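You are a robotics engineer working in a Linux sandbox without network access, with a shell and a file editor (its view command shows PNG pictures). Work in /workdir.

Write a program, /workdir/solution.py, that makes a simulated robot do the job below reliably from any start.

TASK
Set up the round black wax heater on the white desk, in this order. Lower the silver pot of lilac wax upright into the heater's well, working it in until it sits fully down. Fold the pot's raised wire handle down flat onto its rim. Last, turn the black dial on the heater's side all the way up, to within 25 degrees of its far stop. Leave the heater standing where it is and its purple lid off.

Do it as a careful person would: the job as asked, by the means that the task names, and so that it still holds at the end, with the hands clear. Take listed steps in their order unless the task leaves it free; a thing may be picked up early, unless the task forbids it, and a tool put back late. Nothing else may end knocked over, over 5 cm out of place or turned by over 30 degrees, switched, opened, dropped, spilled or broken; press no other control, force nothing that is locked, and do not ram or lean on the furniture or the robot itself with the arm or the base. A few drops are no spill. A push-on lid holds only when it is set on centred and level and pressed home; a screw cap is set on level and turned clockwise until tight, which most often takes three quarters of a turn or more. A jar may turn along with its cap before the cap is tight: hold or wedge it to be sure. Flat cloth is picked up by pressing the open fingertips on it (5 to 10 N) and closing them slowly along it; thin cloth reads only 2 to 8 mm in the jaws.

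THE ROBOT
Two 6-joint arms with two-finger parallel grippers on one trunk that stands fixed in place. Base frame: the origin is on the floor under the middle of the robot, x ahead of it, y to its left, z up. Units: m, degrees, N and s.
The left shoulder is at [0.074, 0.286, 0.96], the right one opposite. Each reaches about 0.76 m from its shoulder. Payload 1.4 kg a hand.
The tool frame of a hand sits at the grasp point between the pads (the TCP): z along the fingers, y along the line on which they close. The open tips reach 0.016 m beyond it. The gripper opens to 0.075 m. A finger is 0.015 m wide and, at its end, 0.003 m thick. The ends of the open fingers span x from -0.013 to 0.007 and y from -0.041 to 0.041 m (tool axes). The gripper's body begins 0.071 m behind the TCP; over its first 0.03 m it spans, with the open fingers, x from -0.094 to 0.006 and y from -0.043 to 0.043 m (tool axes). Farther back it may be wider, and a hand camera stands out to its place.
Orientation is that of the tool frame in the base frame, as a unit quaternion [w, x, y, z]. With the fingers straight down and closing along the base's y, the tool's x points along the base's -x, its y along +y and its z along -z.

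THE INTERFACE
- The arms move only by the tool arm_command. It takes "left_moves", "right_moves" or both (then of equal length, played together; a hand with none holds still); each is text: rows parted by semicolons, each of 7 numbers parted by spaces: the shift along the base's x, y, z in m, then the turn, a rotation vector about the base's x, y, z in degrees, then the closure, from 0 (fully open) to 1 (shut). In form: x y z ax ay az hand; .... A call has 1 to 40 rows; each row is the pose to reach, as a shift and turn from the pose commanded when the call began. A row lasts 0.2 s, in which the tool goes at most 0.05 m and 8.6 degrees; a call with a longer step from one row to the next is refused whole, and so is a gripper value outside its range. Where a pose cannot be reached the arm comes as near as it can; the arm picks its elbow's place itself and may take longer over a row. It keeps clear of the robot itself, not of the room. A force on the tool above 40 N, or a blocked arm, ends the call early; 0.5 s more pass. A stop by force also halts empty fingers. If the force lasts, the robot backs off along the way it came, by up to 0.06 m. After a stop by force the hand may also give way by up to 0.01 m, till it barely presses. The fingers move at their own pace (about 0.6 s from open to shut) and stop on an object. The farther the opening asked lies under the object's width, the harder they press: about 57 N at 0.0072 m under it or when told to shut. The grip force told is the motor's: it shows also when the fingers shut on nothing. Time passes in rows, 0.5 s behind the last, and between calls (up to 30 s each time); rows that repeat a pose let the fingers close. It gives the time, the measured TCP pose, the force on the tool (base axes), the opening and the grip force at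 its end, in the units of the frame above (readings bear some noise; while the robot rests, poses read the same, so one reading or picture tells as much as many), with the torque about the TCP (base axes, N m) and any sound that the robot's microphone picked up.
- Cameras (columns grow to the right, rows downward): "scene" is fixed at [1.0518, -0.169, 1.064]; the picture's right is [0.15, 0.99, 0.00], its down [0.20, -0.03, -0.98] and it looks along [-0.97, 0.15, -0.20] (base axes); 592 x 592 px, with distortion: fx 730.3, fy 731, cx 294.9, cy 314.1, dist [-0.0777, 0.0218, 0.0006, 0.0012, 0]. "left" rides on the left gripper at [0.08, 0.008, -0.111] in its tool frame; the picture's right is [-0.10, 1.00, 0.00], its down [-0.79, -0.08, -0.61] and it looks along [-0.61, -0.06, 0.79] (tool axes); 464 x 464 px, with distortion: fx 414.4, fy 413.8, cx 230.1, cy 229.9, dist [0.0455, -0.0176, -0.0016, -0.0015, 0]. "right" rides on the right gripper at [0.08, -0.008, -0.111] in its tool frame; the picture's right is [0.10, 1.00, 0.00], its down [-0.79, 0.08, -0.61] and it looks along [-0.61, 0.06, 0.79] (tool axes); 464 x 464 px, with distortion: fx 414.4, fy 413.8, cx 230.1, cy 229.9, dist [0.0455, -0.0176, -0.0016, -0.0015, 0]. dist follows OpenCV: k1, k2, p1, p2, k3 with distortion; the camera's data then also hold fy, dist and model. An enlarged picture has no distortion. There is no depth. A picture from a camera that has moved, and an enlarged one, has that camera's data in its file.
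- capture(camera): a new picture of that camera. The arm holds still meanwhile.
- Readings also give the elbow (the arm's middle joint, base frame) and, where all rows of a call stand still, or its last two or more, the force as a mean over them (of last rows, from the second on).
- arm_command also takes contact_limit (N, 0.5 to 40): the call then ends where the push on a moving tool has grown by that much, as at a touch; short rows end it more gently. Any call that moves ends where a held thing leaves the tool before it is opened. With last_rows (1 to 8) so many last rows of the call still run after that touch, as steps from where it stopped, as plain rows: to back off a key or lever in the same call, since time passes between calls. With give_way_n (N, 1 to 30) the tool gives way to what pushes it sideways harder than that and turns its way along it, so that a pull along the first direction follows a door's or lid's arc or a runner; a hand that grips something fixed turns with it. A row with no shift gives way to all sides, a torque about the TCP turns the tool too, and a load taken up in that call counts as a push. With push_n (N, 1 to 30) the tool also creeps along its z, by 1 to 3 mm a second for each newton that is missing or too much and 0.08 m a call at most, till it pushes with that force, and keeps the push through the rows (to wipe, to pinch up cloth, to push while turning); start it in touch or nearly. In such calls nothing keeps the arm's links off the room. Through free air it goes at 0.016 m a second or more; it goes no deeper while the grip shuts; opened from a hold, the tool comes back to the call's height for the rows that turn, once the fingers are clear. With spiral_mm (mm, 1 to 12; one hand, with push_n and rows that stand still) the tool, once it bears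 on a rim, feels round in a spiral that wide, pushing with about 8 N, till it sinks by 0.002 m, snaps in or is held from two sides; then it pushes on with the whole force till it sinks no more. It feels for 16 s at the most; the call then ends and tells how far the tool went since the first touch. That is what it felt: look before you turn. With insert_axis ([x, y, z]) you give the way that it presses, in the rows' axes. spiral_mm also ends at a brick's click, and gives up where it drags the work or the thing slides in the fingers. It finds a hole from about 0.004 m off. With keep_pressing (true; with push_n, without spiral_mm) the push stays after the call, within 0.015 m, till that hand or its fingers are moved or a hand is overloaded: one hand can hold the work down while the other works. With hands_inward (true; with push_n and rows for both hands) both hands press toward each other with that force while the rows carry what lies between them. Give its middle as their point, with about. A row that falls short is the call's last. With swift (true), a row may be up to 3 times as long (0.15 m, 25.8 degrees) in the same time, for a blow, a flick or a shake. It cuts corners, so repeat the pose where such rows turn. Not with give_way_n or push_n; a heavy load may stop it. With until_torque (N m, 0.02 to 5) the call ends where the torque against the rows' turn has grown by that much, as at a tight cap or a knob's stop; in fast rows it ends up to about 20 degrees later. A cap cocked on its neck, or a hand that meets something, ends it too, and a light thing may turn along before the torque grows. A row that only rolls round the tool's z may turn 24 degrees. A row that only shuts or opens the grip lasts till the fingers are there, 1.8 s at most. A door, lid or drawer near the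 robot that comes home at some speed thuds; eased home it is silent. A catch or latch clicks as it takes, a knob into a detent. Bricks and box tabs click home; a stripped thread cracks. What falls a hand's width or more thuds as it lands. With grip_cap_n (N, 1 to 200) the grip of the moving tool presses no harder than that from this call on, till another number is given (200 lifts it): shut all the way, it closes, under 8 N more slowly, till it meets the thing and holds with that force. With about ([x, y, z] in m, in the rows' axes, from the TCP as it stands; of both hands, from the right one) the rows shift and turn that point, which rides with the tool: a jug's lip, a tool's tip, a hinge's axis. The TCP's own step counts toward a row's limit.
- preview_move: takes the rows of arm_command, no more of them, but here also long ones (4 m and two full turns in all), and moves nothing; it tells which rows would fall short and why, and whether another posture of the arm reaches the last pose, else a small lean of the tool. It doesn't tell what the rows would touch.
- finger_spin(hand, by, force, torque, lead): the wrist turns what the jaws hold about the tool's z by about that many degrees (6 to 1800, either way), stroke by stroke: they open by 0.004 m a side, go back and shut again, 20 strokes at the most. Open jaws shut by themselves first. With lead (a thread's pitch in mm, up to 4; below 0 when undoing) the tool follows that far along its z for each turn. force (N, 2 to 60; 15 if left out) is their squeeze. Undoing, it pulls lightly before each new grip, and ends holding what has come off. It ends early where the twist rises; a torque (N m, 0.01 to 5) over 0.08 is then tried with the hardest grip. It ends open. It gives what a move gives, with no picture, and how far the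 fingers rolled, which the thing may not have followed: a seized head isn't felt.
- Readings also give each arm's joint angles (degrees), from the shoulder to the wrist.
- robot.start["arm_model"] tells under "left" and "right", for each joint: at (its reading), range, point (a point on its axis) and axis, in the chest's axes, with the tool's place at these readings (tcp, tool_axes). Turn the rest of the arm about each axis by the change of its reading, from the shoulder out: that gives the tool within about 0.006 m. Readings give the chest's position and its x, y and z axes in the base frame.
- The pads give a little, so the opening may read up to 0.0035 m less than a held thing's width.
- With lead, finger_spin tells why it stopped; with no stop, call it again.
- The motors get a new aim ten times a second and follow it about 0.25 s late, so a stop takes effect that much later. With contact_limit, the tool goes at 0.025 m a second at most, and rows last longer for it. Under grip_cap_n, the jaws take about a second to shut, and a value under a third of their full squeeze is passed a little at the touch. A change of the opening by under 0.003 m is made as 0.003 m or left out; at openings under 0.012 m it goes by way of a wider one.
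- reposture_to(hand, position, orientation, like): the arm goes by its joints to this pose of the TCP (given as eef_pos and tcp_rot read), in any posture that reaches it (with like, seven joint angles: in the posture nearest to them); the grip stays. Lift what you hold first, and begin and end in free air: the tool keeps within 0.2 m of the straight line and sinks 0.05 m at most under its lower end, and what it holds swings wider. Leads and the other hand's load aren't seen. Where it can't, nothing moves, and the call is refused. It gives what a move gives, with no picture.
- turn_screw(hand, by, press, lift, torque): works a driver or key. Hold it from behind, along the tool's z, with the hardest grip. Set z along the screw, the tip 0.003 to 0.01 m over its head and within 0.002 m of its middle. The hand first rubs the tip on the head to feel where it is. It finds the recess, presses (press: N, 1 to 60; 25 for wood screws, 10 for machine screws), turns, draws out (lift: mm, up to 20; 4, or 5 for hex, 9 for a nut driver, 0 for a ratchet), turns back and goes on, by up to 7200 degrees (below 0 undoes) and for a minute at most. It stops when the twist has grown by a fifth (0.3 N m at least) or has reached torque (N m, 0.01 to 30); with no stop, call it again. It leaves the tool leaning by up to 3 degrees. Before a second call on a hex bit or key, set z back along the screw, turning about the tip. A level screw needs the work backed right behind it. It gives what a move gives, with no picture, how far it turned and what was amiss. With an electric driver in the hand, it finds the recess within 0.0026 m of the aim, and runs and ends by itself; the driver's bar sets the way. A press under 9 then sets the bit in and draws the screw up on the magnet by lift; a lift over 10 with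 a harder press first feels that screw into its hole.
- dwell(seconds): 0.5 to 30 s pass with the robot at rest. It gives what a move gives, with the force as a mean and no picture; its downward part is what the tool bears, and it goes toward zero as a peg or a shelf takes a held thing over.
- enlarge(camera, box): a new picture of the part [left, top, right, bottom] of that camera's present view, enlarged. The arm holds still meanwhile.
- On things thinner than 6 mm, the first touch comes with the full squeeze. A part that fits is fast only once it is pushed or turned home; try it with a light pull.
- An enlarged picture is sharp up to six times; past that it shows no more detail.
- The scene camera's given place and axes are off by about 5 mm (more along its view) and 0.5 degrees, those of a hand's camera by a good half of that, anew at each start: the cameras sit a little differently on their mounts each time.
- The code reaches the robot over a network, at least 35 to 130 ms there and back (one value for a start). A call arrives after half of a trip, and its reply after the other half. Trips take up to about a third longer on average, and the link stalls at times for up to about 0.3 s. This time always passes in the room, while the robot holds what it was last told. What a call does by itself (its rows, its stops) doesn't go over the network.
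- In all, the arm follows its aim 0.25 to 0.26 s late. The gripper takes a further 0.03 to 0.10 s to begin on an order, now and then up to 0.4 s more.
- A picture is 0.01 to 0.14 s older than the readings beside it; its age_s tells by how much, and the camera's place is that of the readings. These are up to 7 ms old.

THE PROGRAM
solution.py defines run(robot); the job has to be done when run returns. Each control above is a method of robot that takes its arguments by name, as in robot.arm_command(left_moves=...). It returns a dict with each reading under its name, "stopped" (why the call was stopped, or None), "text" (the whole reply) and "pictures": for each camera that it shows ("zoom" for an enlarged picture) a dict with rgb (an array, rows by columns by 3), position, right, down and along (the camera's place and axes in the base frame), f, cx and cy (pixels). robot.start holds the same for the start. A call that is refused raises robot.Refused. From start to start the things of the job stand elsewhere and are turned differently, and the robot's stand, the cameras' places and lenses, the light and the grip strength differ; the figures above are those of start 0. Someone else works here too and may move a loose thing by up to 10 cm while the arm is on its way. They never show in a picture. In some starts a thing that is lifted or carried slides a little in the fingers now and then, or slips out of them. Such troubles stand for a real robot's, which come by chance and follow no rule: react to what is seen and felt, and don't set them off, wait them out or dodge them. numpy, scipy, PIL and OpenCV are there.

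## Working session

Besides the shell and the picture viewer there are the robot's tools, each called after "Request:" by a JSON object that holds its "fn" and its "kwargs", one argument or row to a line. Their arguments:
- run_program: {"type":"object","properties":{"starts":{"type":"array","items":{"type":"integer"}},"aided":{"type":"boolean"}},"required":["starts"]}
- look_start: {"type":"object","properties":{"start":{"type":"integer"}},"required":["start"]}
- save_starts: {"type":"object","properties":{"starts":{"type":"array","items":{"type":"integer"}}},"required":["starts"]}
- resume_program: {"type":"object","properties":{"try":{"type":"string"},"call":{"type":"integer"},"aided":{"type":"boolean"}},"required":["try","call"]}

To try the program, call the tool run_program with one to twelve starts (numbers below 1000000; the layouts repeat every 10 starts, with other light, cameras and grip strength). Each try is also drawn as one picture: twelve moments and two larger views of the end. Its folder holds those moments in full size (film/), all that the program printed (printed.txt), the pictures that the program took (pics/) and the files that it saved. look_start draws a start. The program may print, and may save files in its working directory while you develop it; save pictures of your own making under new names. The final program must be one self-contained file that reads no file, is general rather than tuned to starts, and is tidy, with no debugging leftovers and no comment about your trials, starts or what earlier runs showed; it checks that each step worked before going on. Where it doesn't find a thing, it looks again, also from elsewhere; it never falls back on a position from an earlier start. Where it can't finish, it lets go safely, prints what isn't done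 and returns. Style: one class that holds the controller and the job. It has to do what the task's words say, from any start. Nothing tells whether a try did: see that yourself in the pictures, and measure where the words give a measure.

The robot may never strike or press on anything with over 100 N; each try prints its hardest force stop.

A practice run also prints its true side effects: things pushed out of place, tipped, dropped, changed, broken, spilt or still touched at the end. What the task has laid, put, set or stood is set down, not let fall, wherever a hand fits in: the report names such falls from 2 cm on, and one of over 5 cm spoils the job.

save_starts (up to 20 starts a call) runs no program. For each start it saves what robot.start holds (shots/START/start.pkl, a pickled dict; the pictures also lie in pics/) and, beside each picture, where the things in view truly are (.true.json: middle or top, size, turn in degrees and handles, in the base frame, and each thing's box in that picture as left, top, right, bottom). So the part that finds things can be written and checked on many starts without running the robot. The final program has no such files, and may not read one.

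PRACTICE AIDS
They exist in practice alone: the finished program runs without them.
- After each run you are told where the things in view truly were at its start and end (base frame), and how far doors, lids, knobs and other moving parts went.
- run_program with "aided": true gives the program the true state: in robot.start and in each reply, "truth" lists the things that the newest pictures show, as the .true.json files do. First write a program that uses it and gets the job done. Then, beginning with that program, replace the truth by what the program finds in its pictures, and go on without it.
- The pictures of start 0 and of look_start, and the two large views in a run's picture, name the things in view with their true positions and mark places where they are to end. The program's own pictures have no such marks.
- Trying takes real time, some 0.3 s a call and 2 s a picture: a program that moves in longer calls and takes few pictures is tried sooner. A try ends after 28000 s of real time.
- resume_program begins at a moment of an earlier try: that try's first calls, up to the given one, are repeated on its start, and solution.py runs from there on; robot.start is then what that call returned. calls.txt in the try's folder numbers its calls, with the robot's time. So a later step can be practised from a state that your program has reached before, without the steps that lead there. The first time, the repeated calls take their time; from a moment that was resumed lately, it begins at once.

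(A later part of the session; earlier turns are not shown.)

```bash
cd /workdir && for s in 014_start31 015_start39; do echo == $s; sed -n '1,/centre_pot/p' runs/$s/log.txt | cut -c1-175 | grep -v "WELL" | head -42; done
```

```text
== 014_start31
  POT  004_s_see_pot_examine ('0.94', '[10.3 -6.8 18.3]', '(-0.6 0.4)') guess off [3.1 -0.3 1.7]
 PLAN right az 8 tilt 31 handle yaw 8 lean -1 score 0.56 T pot-well [141.0 -178.0 -24.0] tilt 0 yaw -171.0 h 90.0 heater [0.417 0.001] dial 0.0
#5 t6 l swing<look_at [0.349 0.162 1.015] err [-0.5 -0.6 -2.0] [0. 1. 1.] F [1.1, -1.6, -0.1] w 0.0751 
#6 t8 r swing<look_at [ 0.469 -0.203  0.935] err [-0.9 -1.7 1.2] [0. 0. 0.] F [-1.5, -0.5, 0.4] w 0.0751 
  POT  005_r_see_pot_take_pot ('0.94', '[-3.3 1.3 -2.9]', '(1.7 0.6)') guess off [-13.7 8.1 -21.2]
 PLAN right az 11 tilt 28 handle yaw 11 lean 0 score 0.67 T pot-well [141.0 -178.0 -24.0] tilt 0 yaw -171.0 h 90.0 heater [0.417 0.001] dial 0.0
#8 t12 r take_pot<seat_pot [ 0.555 -0.174  0.865] err [-2.4 0.7 1.2] [-0. -0. -0.] F [-5.5, -1.3, 0.2] w 0.0751 
#9 t12 r settle<take_pot [ 0.559 -0.174  0.864] err [1.9 0.7 0.3] [-0. -0.  0.] F [-5.8, -1.3, -1.0] w 0.0751 
#10 t14 r settle<take_pot [ 0.559 -0.174  0.864] err [1.7 0.4 0.4] [-0. -0. -0.] F [-2.5, 0.5, 0.2] w 0.0751 
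#11 t15 r GRIP 1.0 w 0.0024 52.3 moved [0.0 0.1 -0.1] 
   !! #13 stopped: stopped in row 4 (right hand): the held thing left the tool; the commanded pose is now the measured one stopped in row 4 (right hand): the held thing left t
#13 t18 r take_pot<seat_pot [ 0.557 -0.174  0.885] err [-2.2 -0.3 -13.8] [-0.  2.  0.] F [0.3, -0.2, 0.0] w 0.0 
#14 t20 r GRIP 0.0 w 0.0748 0.0 moved [0.0 0.1 0.0] 
#15 t21 r release<take_pot [ 0.534 -0.179  0.952] err [-0.7 -1.1 -7.8] [-0.  1.  0.] F [7.0, 2.0, 0.6] w 0.0748 
  POT  007_l_see_pot_sight_pot None guess off None
  POT  008_s_see_pot_sight_pot None guess off None
 SIGHT None T pot-well [126.0 -181.0 -24.0] tilt 0 yaw -169.0 h 94.2 heater [0.417 0.001] dial 0.0
  POT  010_s_see_pot_examine ('0.73', '[-1.2 -4.2 10.4]', '(-0.1 -0.1)') guess off [-0.7 0.8 -1.1]
 PLAN right az 12 tilt 25 handle yaw 12 lean 4 score 0.63 T pot-well [126.0 -181.0 -24.0] tilt 0 yaw -169.0 h 94.2 heater [0.417 0.001] dial 0.0
#20 t24 l swing<look_at [0.35  0.162 1.015] err [0.2 -0.4 -1.9] [ 0.  0. -0.] F [1.2, -1.0, -0.6] w 0.0751 
#21 t26 r swing<look_at [ 0.445 -0.207  0.932] err [0.5 1.5 6.4] [ 0. -1. -0.] F [3.8, 1.4, 0.8] w 0.0748 
  POT  011_r_see_pot_take_pot ('0.95', '[-4.3 -0.6 -1.7]', '(2.1 0.6)') guess off [-3.2 3.6 -12.0]
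 PLAN right az 12 tilt 23 handle yaw 12 lean 4 score 0.59 T pot-well [126.0 -181.0 -24.0] tilt 0 yaw -169.0 h 94.2 heater [0.417 0.001] dial 0.0
#23 t29 r take_pot<seat_pot [ 0.539 -0.182  0.873] err [-2.1 -1.9 6.5] [ 0. -1.  0.] F [-6.2, -1.8, 0.3] w 0.0748 
#24 t30 r settle<take_pot [ 0.542 -0.18   0.866] err [0.1 -0.5 -1.3] [-0.  0.  0.] F [-5.3, -1.1, -1.0] w 0.0748 
#25 t32 r GRIP 1.0 w 0.0024 51.8 moved [-0.1 0.5 0.0] 
#27 t33 r take_pot<seat_pot [ 0.536 -0.181  0.885] err [-5.4 -1.8 -15.2] [-0.  2.  0.] F [-4.1, -1.9, -4.1] w 0.0024 
#28 t34 r settle<take_pot [ 0.539 -0.181  0.891] err [-2.0 -1.3 -9.6] [-0.  1. -0.] F [2.8, 1.0, -5.7] w 0.0024 
#29 t36 r settle<take_pot [ 0.541 -0.18   0.898] err [-0.9 -0.7 -2.4] [-0.  1. -0.] F [-4.5, -0.5, -6.2] w 0.0024 
#30 t38 r take_pot<seat_pot [ 0.541 -0.172  1.003] err [4.7 0.8 15.0] [ 1. -2. -1.] F [-7.9, -2.4, -5.7] w 0.0024 
#31 t39 r settle<take_pot [ 0.537 -0.172  0.988] err [0.4 0.3 0.3] [-0.  0.  0.] F [4.2, 1.4, 0.2] w 0.0024 
#32 t43 r take_pot<seat_pot [ 0.414 -0.004  0.98 ] err [2.2 -0.8 -7.7] [-0.  1.  1.] F [-0.3, 0.0, -4.8] w 0.0024 
#33 t44 r settle<take_pot [ 0.412 -0.002  0.984] err [0.2 0.8 -4.1] [-0.  1.  0.] F [2.4, 1.6, -3.7] w 0.0024 
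  POT  013_l_see_pot_sight_pot ('0.93', '[2.7 -2.9 4.3]', '(-0.1 2.1)') guess off [-4.7 -2.9 -2.9]
  POT  014_s_see_pot_sight_pot ('0.94', '[-4.1 -4.6 9.1]', '(0.9 0.6)') guess off [-4.2 -2.7 -1.8]
 SIGHT mid [-5.3 -2.9 90.7] foot [-5.7 -3.5 27.7] tilt [0.7 0.9] T pot-well [-5.0 -2.0 91.0] tilt 1 yaw -141.0 h 91.0 heater [0.417 0.001] dial 0.0
#36 t46 r nudge<centre_pot [0.417 0.002 0.978] err [-1.1 0.3 11.0] [ 1. -1. -0.] F [0.7, 0.5, -2.4] w 0.0024 
== 015_start39
  POT  004_s_see_pot_examine ('0.68', '[5.9 -2.1 0.7]', '(0.2 0.5)') guess off [-1.8 -3.3 1.5]
 PLAN right az 31 tilt 40 handle yaw 31 lean 0 score 0.61 T pot-well [185.0 -133.0 -24.0] tilt 0 yaw 31.0 h 90.0 heater [0.417 0.002] dial 0.0
#5 t6 l swing<look_at [0.36  0.165 1.003] err [0.4 -0.4 -2.7] [1. 1. 0.] F [2.7, -2.4, 2.2] w 0.075 
#6 t9 r swing<look_at [ 0.519 -0.187  0.918] err [-4.9 -0.1 2.1] [-0.  0. -0.] F [-5.4, -0.5, -0.8] w 0.075 
  POT  005_r_see_pot_take_pot ('0.94', '[-0.7 -0.4 8.1]', '(-0.4 -2.2)') guess off [-6.6 1.7 7.4]
 PLAN right az 32 tilt 36 handle yaw 30 lean -1 score 0.58 T pot-well [185.0 -133.0 -24.0] tilt 0 yaw 31.0 h 90.0 heater [0.417 0.002] dial 0.0
#8 t12 r take_pot<seat_pot [ 0.604 -0.139  0.872] err [4.3 -3.0 2.4] [-0. -0.  1.] F [-7.9, -2.6, -0.8] w 0.075 
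#9 t13 r settle<take_pot [ 0.603 -0.135  0.87 ] err [3.1 1.6 0.0] [ 0. -0. -0.] F [2.9, -0.6, 0.7] w 0.075 
#10 t14 r settle<take_pot [ 0.597 -0.137  0.861] err [-3.1 -0.4 -8.8] [-0.  1. -0.] F [-4.8, -1.0, -0.3] w 0.075 
#11 t15 r settle<take_pot [ 0.597 -0.137  0.864] err [-2.5 -0.5 -5.5] [-0.  1. -0.] F [-1.8, -0.4, -2.3] w 0.075 
#12 t16 r GRIP 1.0 w 0.002 54.8 moved [0.9 0.4 1.8] 
   !! #14 stopped: stopped in row 4 (right hand): the held thing left the tool; the commanded pose is now the measured one stopped in row 4 (right hand): the held thing left t
#14 t18 r take_pot<seat_pot [ 0.596 -0.137  0.892] err [-2.6 -0.9 -9.4] [-0.  1. -0.] F [0.1, -0.6, 0.0] w 0.0 
#15 t20 r GRIP 0.0 w 0.075 0.0 moved [-0.2 0.2 0.1] 
#16 t22 r release<take_pot [ 0.571 -0.15   0.952] err [-0.3 1.8 -11.3] [-0.  1. -0.] F [0.0, -0.1, -2.9] w 0.075 
  POT  007_l_see_pot_sight_pot None guess off None
  POT  008_s_see_pot_sight_pot None guess off None
 SIGHT None T pot-well [175.0 -139.0 -24.0] tilt 0 yaw 30.0 h 94.2 heater [0.417 0.002] dial 0.0
  POT  010_s_see_pot_examine ('0.50', '[-0.7 -8.7 7.3]', '(-0.7 -1.8)') guess off [0.3 -1.4 0.1]
  POT  013_l_see_pot_examine ('0.58', '[-0.3 17.4 -6.9]', '(-0.1 -1.8)') guess off [-1.4 2.4 2.0]
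 PLAN right az 38 tilt 36 handle yaw 36 lean 2 score 0.52 T pot-well [175.0 -139.0 -24.0] tilt 0 yaw 30.0 h 94.2 heater [0.417 0.002] dial 0.0
#24 t27 l swing<look_at [0.359 0.165 1.004] err [0.0 -0.2 -1.6] [ 0.  0. -0.] F [-1.6, 0.1, -1.6] w 0.075 
#25 t28 r swing<look_at [ 0.516 -0.184  0.916] err [0.7 -0.2 7.5] [ 1. -0.  0.] F [2.9, 1.6, -0.7] w 0.075 
  POT  014_r_see_pot_take_pot ('0.89', '[-0.3 -0.6 8.2]', '(-0.5 -2.2)') guess off [0.0 -17.9 15.0]
 PLAN right az 31 tilt 37 handle yaw 29 lean -6 score 0.65 T pot-well [175.0 -139.0 -24.0] tilt 0 yaw 30.0 h 94.2 heater [0.417 0.002] dial 0.0
#27 t31 r take_pot<seat_pot [ 0.59  -0.146  0.88 ] err [-0.1 -3.6 10.1] [ 0. -1.  0.] F [-5.1, -0.7, -0.9] w 0.075 
#28 t32 r settle<take_pot [ 0.591 -0.141  0.869] err [0.6 1.0 -0.2] [-0. -0.  0.] F [-5.5, -2.1, -1.0] w 0.075 
#29 t34 r GRIP 1.0 w 0.0 42.5 moved [1.1 0.7 0.5] 
#30 t36 r GRIP 0.0 w 0.075 0.0 moved [-0.2 0.3 -0.5] 
#31 t37 r release<take_pot [ 0.567 -0.153  0.929] err [1.5 2.3 -10.4] [-0.  1. -0.] F [2.1, 1.2, -0.6] w 0.075 
  POT  015_l_see_pot_sight_pot None guess off None
  POT  016_s_see_pot_sight_pot None guess off None
 SIGHT None T pot-well [245.0 -116.0 -24.0] tilt 0 yaw 31.0 h 94.2 heater [0.417 0.002] dial 0.0
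  POT  019_r_see_pot_examine ('0.81', '[-1.4 0.3 9.0]', '(-0.5 -2.4)') guess off [0.2 0.2 -0.1]
 PLAN right az 32 tilt 42 handle yaw 30 lean -4 score 0.64 T pot-well [245.0 -116.0 -24.0] tilt 0 yaw 31.0 h 94.2 heater [0.417 0.002] dial 0.0
#37 t41 l swing<look_at [0.359 0.165 1.004] err [0.0 -0.1 -1.6] [ 0.  0. -0.] F [0.7, -1.1, -0.6] w 0.075 
#38 t42 r swing<look_at [ 0.575 -0.168  0.936] err [-1.9 0.9 11.7] [ 1. -1.  0.] F [-6.4, -0.7, -2.5] w 0.075 
  POT  020_r_see_pot_take_pot ('0.94', '[-0.1 -0.6 7.7]', '(-0.6 -2.2)') guess off [1.3 -0.9 -1.2]
 PLAN right az 31 tilt 42 handle yaw 30 lean -4 score 0.74 T pot-well [245.0 -116.0 -24.0] tilt 0 yaw 31.0 h 94.2 heater [0.417 0.002] dial 0.0
#40 t45 r take_pot<seat_pot [ 0.662 -0.124  0.87 ] err [1.7 -3.9 0.7] [-0.  0.  0.] F [-9.4, -2.1, -1.4] w 0.075 
#41 t46 r settle<take_pot [ 0.659 -0.12   0.86 ] err [-1.1 -0.1 -9.6] [-0.  1.  0.] F [7.1, 1.5, 0.9] w 0.075 
#42 t47 r settle<take_pot [ 0.657 -0.12   0.863] err [-3.1 -0.3 -6.0] [-0.  1. -0.] F [10.5, 1.9, -0.9] w 0.075 
```

```bash
cd /workdir && cat src/a_head.py src/b_vision.py
```

```text
"""Sets up the wax heater: pot into the well, wire handle folded flat, dial turned up."""
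from itertools import product
from types import SimpleNamespace

import cv2
import numpy as np
from scipy.ndimage import gaussian_filter1d, map_coordinates
from scipy.optimize import least_squares
from scipy.spatial.transform import Rotation

UP = np.array([0.0, 0.0, 1.0])
OTHER = {"left": "right", "right": "left"}

# Sizes of the things, in m.
MOUTH_RADIUS = 0.0537       # inner edge of the pot's rim
RIM_RADIUS = 0.0635         # its outer edge
POT_HEIGHT = 0.066
HINGE_HEIGHT = 0.003        # hinge of the handle, over the rim
ARCH_HALF_SPAN = 0.0563
ARCH_HEIGHT = 0.059
WIRE = 0.0027
WELL_RADIUS = 0.0597        # upper edge of the well
HEATER_HEIGHT = 0.087
SEAT_HEIGHT = 0.003         # rim of the seated pot, over the heater's top
DIAL_RADIUS = 0.0149        # flat face of the dial
DIAL_OUT = 0.102            # that face, from the heater's axis
DIAL_DROP = 0.044           # its middle, under the rim of the seated pot
MARK_LENGTH = 0.011         # white bar on the face, which ends at its edge
DIAL_MAX = 120.0            # that bar at the far stop, in degrees clockwise from straight up

WRIST = 0.2                 # from the TCP back to the wrist's joints

# Corners of the shut fingers' end, in tool axes.
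TIP_CORNERS = np.array([[x, y, 0.016] for x in (-0.0085, 0.0025) for y in (-0.003, 0.003)])

# Middle and half width of the part of the desk that the arms can work on.
DESK_MIDDLE = np.array([0.5, 0.0, 0.74])
DESK_SPAN = 0.32

# Bearing of an idle arm. The right one stays before its shoulder, clear of what stands beside the desk.
PARKED_AT = {"left": 20.0, "right": 5.0}


# ---------------------------------------------------------------- geometry

def unit(vector):
    return np.asarray(vector, float) / np.linalg.norm(vector)


def level(vector):
    """The horizontal part of a vector."""
    return vector * np.array([1.0, 1.0, 0.0])


def heading(degrees):
    return np.array([np.cos(np.radians(degrees)), np.sin(np.radians(degrees)), 0.0])


def bearing(vector):
    return np.degrees(np.arctan2(vector[1], vector[0]))


def wrap(degrees, period=360.0):
    return (degrees + period / 2) % period - period / 2


def angle_between(a, b):
    return np.degrees(np.arctan2(np.linalg.norm(np.cross(a, b)), a @ b))


def rotation(axis, degrees):
    x, y, z = unit(axis)
    cross = np.array([[0.0, -z, y], [z, 0.0, -x], [-y, x, 0.0]])
    angle = np.radians(degrees)
    return np.eye(3) + np.sin(angle) * cross + (1 - np.cos(angle)) * cross @ cross


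def turn_vector(matrix):
    return Rotation.from_matrix(matrix).as_rotvec(degrees=True)


def turn_matrix(vector):
    return Rotation.from_rotvec(vector, degrees=True).as_matrix()


def tipping(normal):
    """The least rotation that takes straight up to this normal."""
    axis = np.cross(UP, normal)
    return rotation(axis, angle_between(UP, normal)) if axis.any() else np.eye(3)


def hand_turn(azimuth, tilt):
    """Tool orientation with level jaws, the fingers leaning by tilt toward the azimuth."""
    return rotation(UP, azimuth) @ rotation([0, 1, 0], -tilt) @ np.diag([-1.0, 1.0, -1.0])


def shifted(pose, shift):
    return pose[0] + shift, pose[1]


def turned(pose, matrix, pivot):
    return pivot + matrix @ (pose[0] - pivot), matrix @ pose[1]


def backed(pose, distance):
    """The pose drawn back along the fingers."""
    return shifted(pose, -distance * pose[1][:, 2])


def corrected(pose, view):
    """The pose to command for one that was planned on a view from the same hand.

    The hand sits a little askew on its wrist, which shows as a tilt of level things,
    so things seem to drift as the wrist moves away from where it was for the view.
    """
    way = backed(pose, WRIST)[0] - view.wrist
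    return shifted(pose, way - tipping(view.normal) @ way)


# ---------------------------------------------------------------- kinematics

def read_arm(model, chest):
    limits = np.array(model["range"], float)
    live = limits[:, 1] > limits[:, 0]
    axes = np.array(model["axis"], float)[live]
    return SimpleNamespace(
        live=live, limits=limits[live], rest=np.array(model["at"], float)[live],
        points=np.array(model["point"])[live] + chest,
        axes=axes / np.linalg.norm(axes, axis=1, keepdims=True),
        tcp=np.array(model["tcp"]) + chest,
        tool=Rotation.from_matrix(np.array(model["tool_axes"]).T).as_matrix())


def forward(arm, joints):
    """The tool's pose at these joint angles, and a point and the axis of each joint."""
    turn, shift, points, axes = np.eye(3), np.zeros(3), [], []
    for point, axis, change in zip(arm.points, arm.axes, joints - arm.rest):
        points.append(turn @ point + shift)
        axes.append(turn @ axis)
        step = rotation(axis, change)
        shift = shift + turn @ (point - step @ point)
        turn = turn @ step
    return (turn @ arm.tcp + shift, turn @ arm.tool), np.array(points), np.array(axes)


def solve(arm, pose, margin=4.0):
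    """Joint angles that reach the pose and keep the margin from their limits, or None."""
    joints, lever = arm.rest.copy(), 0.2
    for _ in range(40):
        (place, turn), points, axes = forward(arm, joints)
        error = np.r_[pose[0] - place, lever * np.radians(turn_vector(pose[1] @ turn.T))]
        if np.linalg.norm(error) < 3e-4:
            return joints
        jacobian = np.vstack([np.cross(axes, place - points).T, lever * axes.T])
        step = np.degrees(np.linalg.solve(jacobian.T @ jacobian + 1e-4 * np.eye(6), jacobian.T @ error))
        step *= min(1.0, 20.0 / np.abs(step).max())
        joints = np.clip(joints + step, arm.limits[:, 0] + margin, arm.limits[:, 1] - margin)
    return None


# ---------------------------------------------------------------- pictures

def project(picture, points):
    offset = np.asarray(points) - picture["position"]
    depth = np.maximum(offset @ picture["along"], 1e-3)
    x, y = offset @ picture["right"] / depth, offset @ picture["down"] / depth
    if picture.get("dist") is not None:
        k1, k2, p1, p2 = picture["dist"][:4]
        r2 = np.minimum(x * x + y * y, 1.0)
        gain = 1 + k1 * r2 + k2 * r2 * r2
        x, y = (x * gain + 2 * p1 * x * y + p2 * (r2 + 2 * x * x),
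                y * gain + p1 * (r2 + 2 * y * y) + 2 * p2 * x * y)
    return np.stack([picture["cx"] + picture["f"] * x,
                     picture["cy"] + picture.get("fy", picture["f"]) * y], -1)


def rays(picture, pixels):
    lens = np.array([[picture["f"], 0, picture["cx"]],
                     [0, picture.get("fy", picture["f"]), picture["cy"]], [0, 0, 1]])
    flat = cv2.undistortPoints(pixels.reshape(-1, 1, 2), lens, picture.get("dist")).reshape(-1, 2)
    way = flat[:, :1] * picture["right"] + flat[:, 1:] * picture["down"] + picture["along"]
    return way / np.linalg.norm(way, axis=1, keepdims=True)


def on_plane(picture, ways, point, normal):
    """Where rays from the camera meet a plane."""
    return picture["position"] + ways * ((point - picture["position"]) @ normal / (ways @ normal))[..., None]


def pixels_per_metre(picture, point):
    return picture["f"] / max((point - picture["position"]) @ picture["along"], 0.05)


def sample(image, pixels):
    return map_coordinates(image, [pixels[..., 1], pixels[..., 0]], order=1, cval=np.nan)


def blur(image, sigma):
    return cv2.GaussianBlur(image.astype(np.float32), (0, 0), max(sigma, 0.6))


def lilac(rgb):
    smooth = blur(rgb, 1.5)
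    red, green, blue = smooth.transpose(2, 0, 1)
    return ((red + blue) / 2 - green - 0.15 * np.abs(red - blue)) / (smooth.mean(2) + 20)


# ---------------------------------------------------------------- round openings

RING_POINTS = 160


def ring(centre, normal, radius, count=RING_POINTS):
    angles = np.linspace(0, 2 * np.pi, count, endpoint=False)
    return centre + radius * np.c_[np.cos(angles), np.sin(angles)] @ tipping(normal)[:, :2].T


def propose_circles(picture, layers, guess, normal, radius, span, depth, count):
    """Centre and normal of circles of this radius across which the layers rise outward, best first.

    Seen from low down, a circle's outline changes much with its height and pitch, so both are tried.
    """
    cells = 20
    step = radius / cells
    ticks = np.arange(-span - 1.2 * radius, span + 1.2 * radius, step)
    near = np.hypot(ticks[None, :], ticks[:, None]) < span + 2 * step
    kx, ky = np.meshgrid(*2 * [np.arange(-cells - 3.0, cells + 4.0)])
    distance = np.hypot(kx, ky) + 1e-6
    weight = np.exp(-0.5 * (distance - cells) ** 2)
    weight /= weight.sum() * distance
    layers = [(blur(image, 0.25 * step * pixels_per_metre(picture, guess)), soft) for image, soft in layers]
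    eye = picture["position"] - guess
    u = unit(np.cross(normal, eye))
    slope = np.tan(np.radians(np.clip(90 - angle_between(eye, normal), 10, 80)))
    pitches = np.linspace(-5, 5, 2 * min(int(0.9 / slope + 0.5), 3) + 1) if span < 0.2 and slope < 1.8 else [0.0]
    heights = np.linspace(-depth, depth, np.clip(int(2 * depth / (0.05 * abs(eye @ normal))) + 2, 3, 17))
    peaks = []
    for pitch in pitches:
        pitched = rotation(u, pitch) @ normal
        grid = guess + ticks[None, :, None] * u + ticks[:, None, None] * np.cross(pitched, u)
        for height in heights:
            points = grid + height * pitched
            pixels, score = project(picture, points), 0
            for image, soft in layers:
                gy, gx = np.nan_to_num(np.gradient(sample(image, pixels)))
                size = np.sqrt(gx * gx + gy * gy + soft * soft)
                score = score + cv2.filter2D(gx / size, -1, weight * kx) + cv2.filter2D(gy / size, -1, weight * ky)
            peak = near & (score >= cv2.dilate(score, np.ones((9, 9)))) & (score > 0.08)
            peaks += [(value, centre, pitched) for value, centre in zip(score[peak], points[peak])]
    kept = []
    for _, centre, pitched in sorted(peaks, key=lambda peak: -peak[0]):
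        outline = project(picture, ring(centre, pitched, radius, 8))
        apart = 0.1 * radius * pixels_per_metre(picture, centre)
        if all(np.abs(outline - other).max() > apart for _, _, other in kept):
            kept.append((centre, pitched, outline))
        if len(kept) == count:
            break
    return [(centre, pitched) for centre, pitched, _ in kept]


def rising_edges(image, outline, reach):
    """Where the image rises most steeply outward, within reach of each point of the outline."""
    tangent = np.roll(outline, -1, 0) - np.roll(outline, 1, 0)
    outward = tangent[:, ::-1] * [1, -1] / (np.linalg.norm(tangent, axis=1, keepdims=True) + 1e-9)
    outward *= np.sign(np.sum(outward * (outline - outline.mean(0))))
    steps = np.arange(-reach, reach + 0.01, 0.5)
    slope = np.gradient(sample(image, outline[:, None] + steps[None, :, None] * outward[:, None]), 0.5, axis=1)
    seen = np.isfinite(slope).all(1)
    slope = np.nan_to_num(slope)
    best, rows = np.clip(slope.argmax(1), 1, len(steps) - 2), np.arange(len(outline))
    before, top, after = slope[rows, best - 1], slope[rows, best], slope[rows, best + 1]
    offset = steps[best] + 0.25 * (before - after) / np.minimum(before - 2 * top + after, -1e-9)
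    return (outline + offset[:, None] * outward)[seen & (top > 0.4) & (top >= before) & (top >= after)]


def ring_misses(picture, ways, centre, normal, radius):
    """By how many pixels each ray misses the circle."""
    length = (centre - picture["position"]) @ normal / (ways @ normal)
    spoke = picture["position"] + length[:, None] * ways - centre
    size = np.linalg.norm(spoke, axis=1)
    spoke /= size[:, None]
    gain = length[:, None] * (spoke - np.outer((spoke * ways).sum(1) / (ways @ normal), normal))
    return (size - radius) / np.linalg.norm(gain, axis=1) * picture["f"]


def circle_through(picture, ways, circle, expected, radius, slack):
    """Fits a circle's centre and normal to rays through its edge, with a slight pull to the expected normal."""
    axes = tipping(expected)

    def unpacked(state):
        return state[:3], axes @ unit([state[3], state[4], 1.0])

    def misses(state):
        return np.r_[ring_misses(picture, ways, *unpacked(state), radius), 10 * slack * state[3:]]

    x, y, z = axes.T @ circle[1]
    return unpacked(least_squares(misses, np.r_[circle[0], x / z, y / z], loss="cauchy", f_scale=slack,
                                  x_scale=[0.01, 0.01, 0.01, 0.1, 0.1], max_nfev=25).x)


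def fit_circle(picture, rough, fine, centre, expected, radius):
    """The circle that lies on the edges of two images, the rough one first."""
    pixels, normal = radius * pixels_per_metre(picture, centre), expected
    for image, share in ((rough, 0.12), (rough, 0.07), (rough, 0.04), (fine, 0.02)):
        reach = max(2.5, share * pixels)
        edge = rising_edges(image, project(picture, ring(centre, normal, radius)), reach)
        if len(edge) < 30:
            return None
        ways = rays(picture, edge)
        centre, normal = circle_through(picture, ways, (centre, normal), expected, radius, max(0.6, reach / 5))
    ways = ways[np.abs(ring_misses(picture, ways, centre, normal, radius)) < max(1.0, 0.01 * pixels)]
    spokes = on_plane(picture, ways, centre, normal) - centre
    return SimpleNamespace(centre=centre, normal=normal, spokes=spokes, eye=picture["position"])


def around(picture, image, circle, share):
    """The image at a share of the circle's radius, wherever its edge was seen."""
    return sample(image, project(picture, circle.centre + share * circle.spokes))


def best_circle(circles, guess, span, depth, least_cover):
    fitting = [circle for circle in circles if circle.cover >= least_cover
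               and np.linalg.norm(level(circle.centre - guess)) < span + 0.02
               and abs(circle.centre[2] - guess[2]) < depth + 0.015]
    return max(fitting, key=lambda circle: circle.cover, default=None)


def find_pot(picture, guess, span, depth, normal=UP):
    """The pot's mouth, lilac inside a silver rim, within span and depth of the guess."""
    tint, green = lilac(picture["rgb"]), blur(picture["rgb"][..., 1], 0.8)
    shade, circles = np.log(green + 12), []
    for proposal in propose_circles(picture, [(shade, 0.05), (-tint, 0.015)], guess, normal,
                                    MOUTH_RADIUS, span, depth, 6 + int(30 * span)):
        circle = fit_circle(picture, 30 * (shade - 6 * tint), green, *proposal, MOUTH_RADIUS)
        if circle:
            inside, outside = around(picture, tint, circle, 0.88), around(picture, tint, circle, 1.1)
            circle.cover = np.sum((inside > 0.035) & (inside - outside > 0.035)) / RING_POINTS
            circles.append(circle)
    return best_circle(circles, guess, span, depth, 0.42)


def find_well(picture, guess, span, depth):
    """The mouth of the empty well, deep black inside a dark top, within span and depth of the guess."""
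    grey = blur(picture["rgb"].mean(2), 1.0)
    dark, circles = 0.45 * np.percentile(grey, 97), []
    for proposal in propose_circles(picture, [(np.log(np.minimum(grey, dark) + 12), 0.05)], guess, UP,
                                    WELL_RADIUS, span, depth, 6 + int(30 * span)):
        circle = fit_circle(picture, 30 * np.log(grey + 12), grey, *proposal, WELL_RADIUS)
        if circle:
            inside, outside = around(picture, grey, circle, 0.92), around(picture, grey, circle, 1.12)
            circle.cover = np.sum((inside < 0.4 * dark) & (outside < 1.3 * dark) & (outside > inside + 3)) / RING_POINTS
            circles.append(circle)
    return best_circle(circles, guess, span, depth, 0.5)


# ---------------------------------------------------------------- wire handle

def arch_points(pot, hinges, leans):
    """Points along the wire for each hinge direction and lean (degrees from upright, toward normal x hinge)."""
    knots, along = np.linspace(0, np.pi, 13), np.radians(np.arange(10, 171, 4.0))
    span = np.interp(along, knots, np.cos(knots)) * ARCH_HALF_SPAN
    rise = np.interp(along, knots, np.sin(knots)) * ARCH_HEIGHT
    leans = np.radians(leans)[..., None]
    upward = np.sin(leans) * np.cross(pot.normal, hinges) + np.cos(leans) * pot.normal
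    return (pot.centre + HINGE_HEIGHT * pot.normal
            + span[:, None] * hinges[..., None, :] + rise[:, None] * upward[..., None, :])


def ridge_maps(rgb, width):
    """How much each pixel looks like a line of this width, for twelve directions."""
    image = np.log(blur(rgb, 0.22 * width) + 15)

    def moved(source, shift):
        return cv2.warpAffine(source, np.c_[np.eye(2), shift], image.shape[1::-1], borderMode=cv2.BORDER_REPLICATE)

    maps = []
    for direction in np.arange(0, 180, 15):
        along, across = 0.6 * width * heading(direction)[:2], 0.9 * width * heading(direction + 90)[:2]
        line = (image + moved(image, along) + moved(image, -along)) / 3
        one, two = line - moved(line, across), line - moved(line, -across)
        ridge = np.maximum(np.maximum(np.minimum(one, two), np.minimum(-one, -two)), 0).max(2)
        maps.append(blur(cv2.dilate(ridge / (ridge + 0.12), np.ones((3, 3))), 0.35 * width))
    return np.array(maps)


def find_handle(picture, pot, yaw=None):
    """The direction of the hinge and the lean at which the wire fits the picture best.

    The rim looks like a wire itself. So it doesn't count toward a raised handle,
    and a low handle is only looked for where the hinge's yaw is about known.
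    """
    maps = ridge_maps(picture["rgb"], WIRE * pixels_per_metre(picture, pot.centre + 0.03 * pot.normal))

    def best(yaws, leans):
        yaws, leans = np.meshgrid(yaws, leans, indexing="ij")
        hinges = np.stack([np.cos(np.radians(yaws)), np.sin(np.radians(yaws)), 0 * yaws], -1)
        hinges = hinges @ tipping(pot.normal).T
        points = arch_points(pot, hinges, leans)
        pixels = project(picture, points)
        tangent = np.gradient(pixels, axis=-2)
        direction = np.round(np.degrees(np.arctan2(tangent[..., 1], tangent[..., 0])) / 15).astype(int) % 12
        cells = np.round(pixels).astype(int)
        inside = np.clip(cells, 0, np.array(maps.shape[:0:-1]) - 1)
        score = np.where((cells == inside).all(-1), maps[direction, inside[..., 1], inside[..., 0]], 0.12)
        behind = np.linalg.norm(on_plane(picture, points - pot.eye, pot.centre, pot.normal) - pot.centre, axis=-1)
        on_rim = (behind > MOUTH_RADIUS - 0.002) & (behind < RIM_RADIUS + 0.002)
        score = np.where(on_rim & (np.abs(leans) < 72)[..., None], 0.25, score).mean(-1)
        at = np.unravel_index(score.argmax(), score.shape)
        return SimpleNamespace(yaw=yaws[at], lean=leans[at], hinge=hinges[at], score=score[at])

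    if yaw is None:
        rough = best(np.arange(0, 180, 1.5), np.arange(-36, 37, 1.5))
    else:
        rough = best(yaw + np.arange(-5, 6.0), np.arange(-92, 93.0))
    fine = np.arange(-1.5, 1.6, 0.5)
    return best(rough.yaw + fine, rough.lean + fine)


# ---------------------------------------------------------------- dial

FLAT_STEP = 0.0002


def white_bars(flat):
    """Middle, direction and length (in cells) of each bright bar as large as the dial's mark."""
    def opened(image, size):
        cells = int(size / FLAT_STEP) | 1
        return cv2.morphologyEx(image, cv2.MORPH_OPEN, cv2.getStructuringElement(cv2.MORPH_ELLIPSE, (cells, cells)))

    raised = flat - opened(flat, 0.005)
    solid = opened(raised, 0.001)
    bars = []
    for threshold in (12, 20, 32, 50, 75, 110):
        for outline in cv2.findContours((solid > threshold).astype(np.uint8), cv2.RETR_EXTERNAL, cv2.CHAIN_APPROX_NONE)[0]:
            middle, sides, angle = cv2.minAreaRect(outline)
            width, length = sorted(sides)
            if (0.75 < length * FLAT_STEP / MARK_LENGTH < 1.3 and 0.1 < width / length < 0.3
                    and cv2.contourArea(outline) > 0.65 * width * length):
                bars.append((np.array(middle), heading(angle + 90 * (sides[1] > sides[0]))[:2], length + 1))
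    return bars


def face_around(slopes, middle, pointer, length):
    """Score, centre and radius (in cells) of the plain round face at whose edge this bar ends."""
    spokes = np.array([heading(bearing(pointer) + angle)[:2] for angle in range(20, 341, 5)])

    def edge(centres, radii):
        pixels = centres[..., None, :] + radii[..., None, None] * spokes
        slope = np.abs(sample(slopes[0], pixels) * spokes[:, 0] + sample(slopes[1], pixels) * spokes[:, 1])
        return np.nan_to_num(slope / (slope + 0.6)).mean(-1)

    nominal = length * DIAL_RADIUS / MARK_LENGTH
    sideways = np.array([-pointer[1], pointer[0]])
    radii, ends, sides = np.meshgrid(nominal * np.arange(0.94, 1.061, 0.01), np.arange(-2, 2.1), np.arange(-4, 4.1))
    centres = middle + (length / 2 + ends - radii)[..., None] * pointer + sides[..., None] * sideways
    score = edge(centres, radii)
    at = np.unravel_index(score.argmax(), score.shape)
    inner = edge(centres[at], radii[at] * np.array([0.5, 0.65, 0.8])).mean()
    return score[at] - inner, centres[at], radii[at]


def find_dial(picture, guess, inward, up, span):
    """The middle of the dial's face and the angle of its mark, clockwise from up."""
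    right = np.cross(inward, up)
    ticks = np.arange(-span, span, FLAT_STEP)
    grid = guess + ticks[None, :, None] * right - ticks[:, None, None] * up
    flat = sample(blur(picture["rgb"].mean(2), 0.7), project(picture, grid))
    flat = np.nan_to_num(flat).astype(np.float32)
    slopes = np.gradient(blur(flat, 1.2))[::-1]
    faces = [(*face_around(slopes, middle, sign * way, length), middle)
             for middle, way, length in white_bars(flat) for sign in (1, -1)]
    score, centre, radius, middle = max(faces, key=lambda face: face[0], default=(0, None, None, None))
    if score < 0.15:
        return None
    seen = guess + (centre[0] * FLAT_STEP - span) * right - (centre[1] * FLAT_STEP - span) * up
    place = picture["position"] + (seen - picture["position"]) * DIAL_RADIUS / (radius * FLAT_STEP)
    return SimpleNamespace(centre=place, angle=wrap(bearing(middle - centre) + 90), score=score)


def dial_centre(picture, centre, inward):
    """The middle of the dial's plain face, from the first change of colour along each spoke."""
    image, shares, normal = blur(picture["rgb"], 1.0), np.arange(0.65, 1.25, 0.005), -inward
    for slack in (2.0, 1.0, 0.6):
        pixels = project(picture, centre + shares[:, None] * ring(np.zeros(3), normal, DIAL_RADIUS)[:, None])
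        colours = np.stack([sample(plane, pixels) for plane in image.transpose(2, 0, 1)], -1)
        change = np.gradient(gaussian_filter1d(colours, 1.0, axis=0, mode="wrap"), axis=1)
        slope = np.nan_to_num(np.linalg.norm(change, axis=-1))
        peaks = ((slope > max(0.3, 5 * np.median(slope[:, :30])))
                 & (slope > np.roll(slope, -1, 1)) & (slope >= np.roll(slope, 1, 1)))
        edge = pixels[np.arange(RING_POINTS), peaks.argmax(1)][peaks.any(1)]
        if len(edge) < 60:
            return None
        ways = rays(picture, edge)
        centre, normal = circle_through(picture, ways, (centre, normal), -inward, DIAL_RADIUS, slack)
    return centre if np.sum(np.abs(ring_misses(picture, ways, centre, normal, DIAL_RADIUS)) < 1) > 70 else None
```

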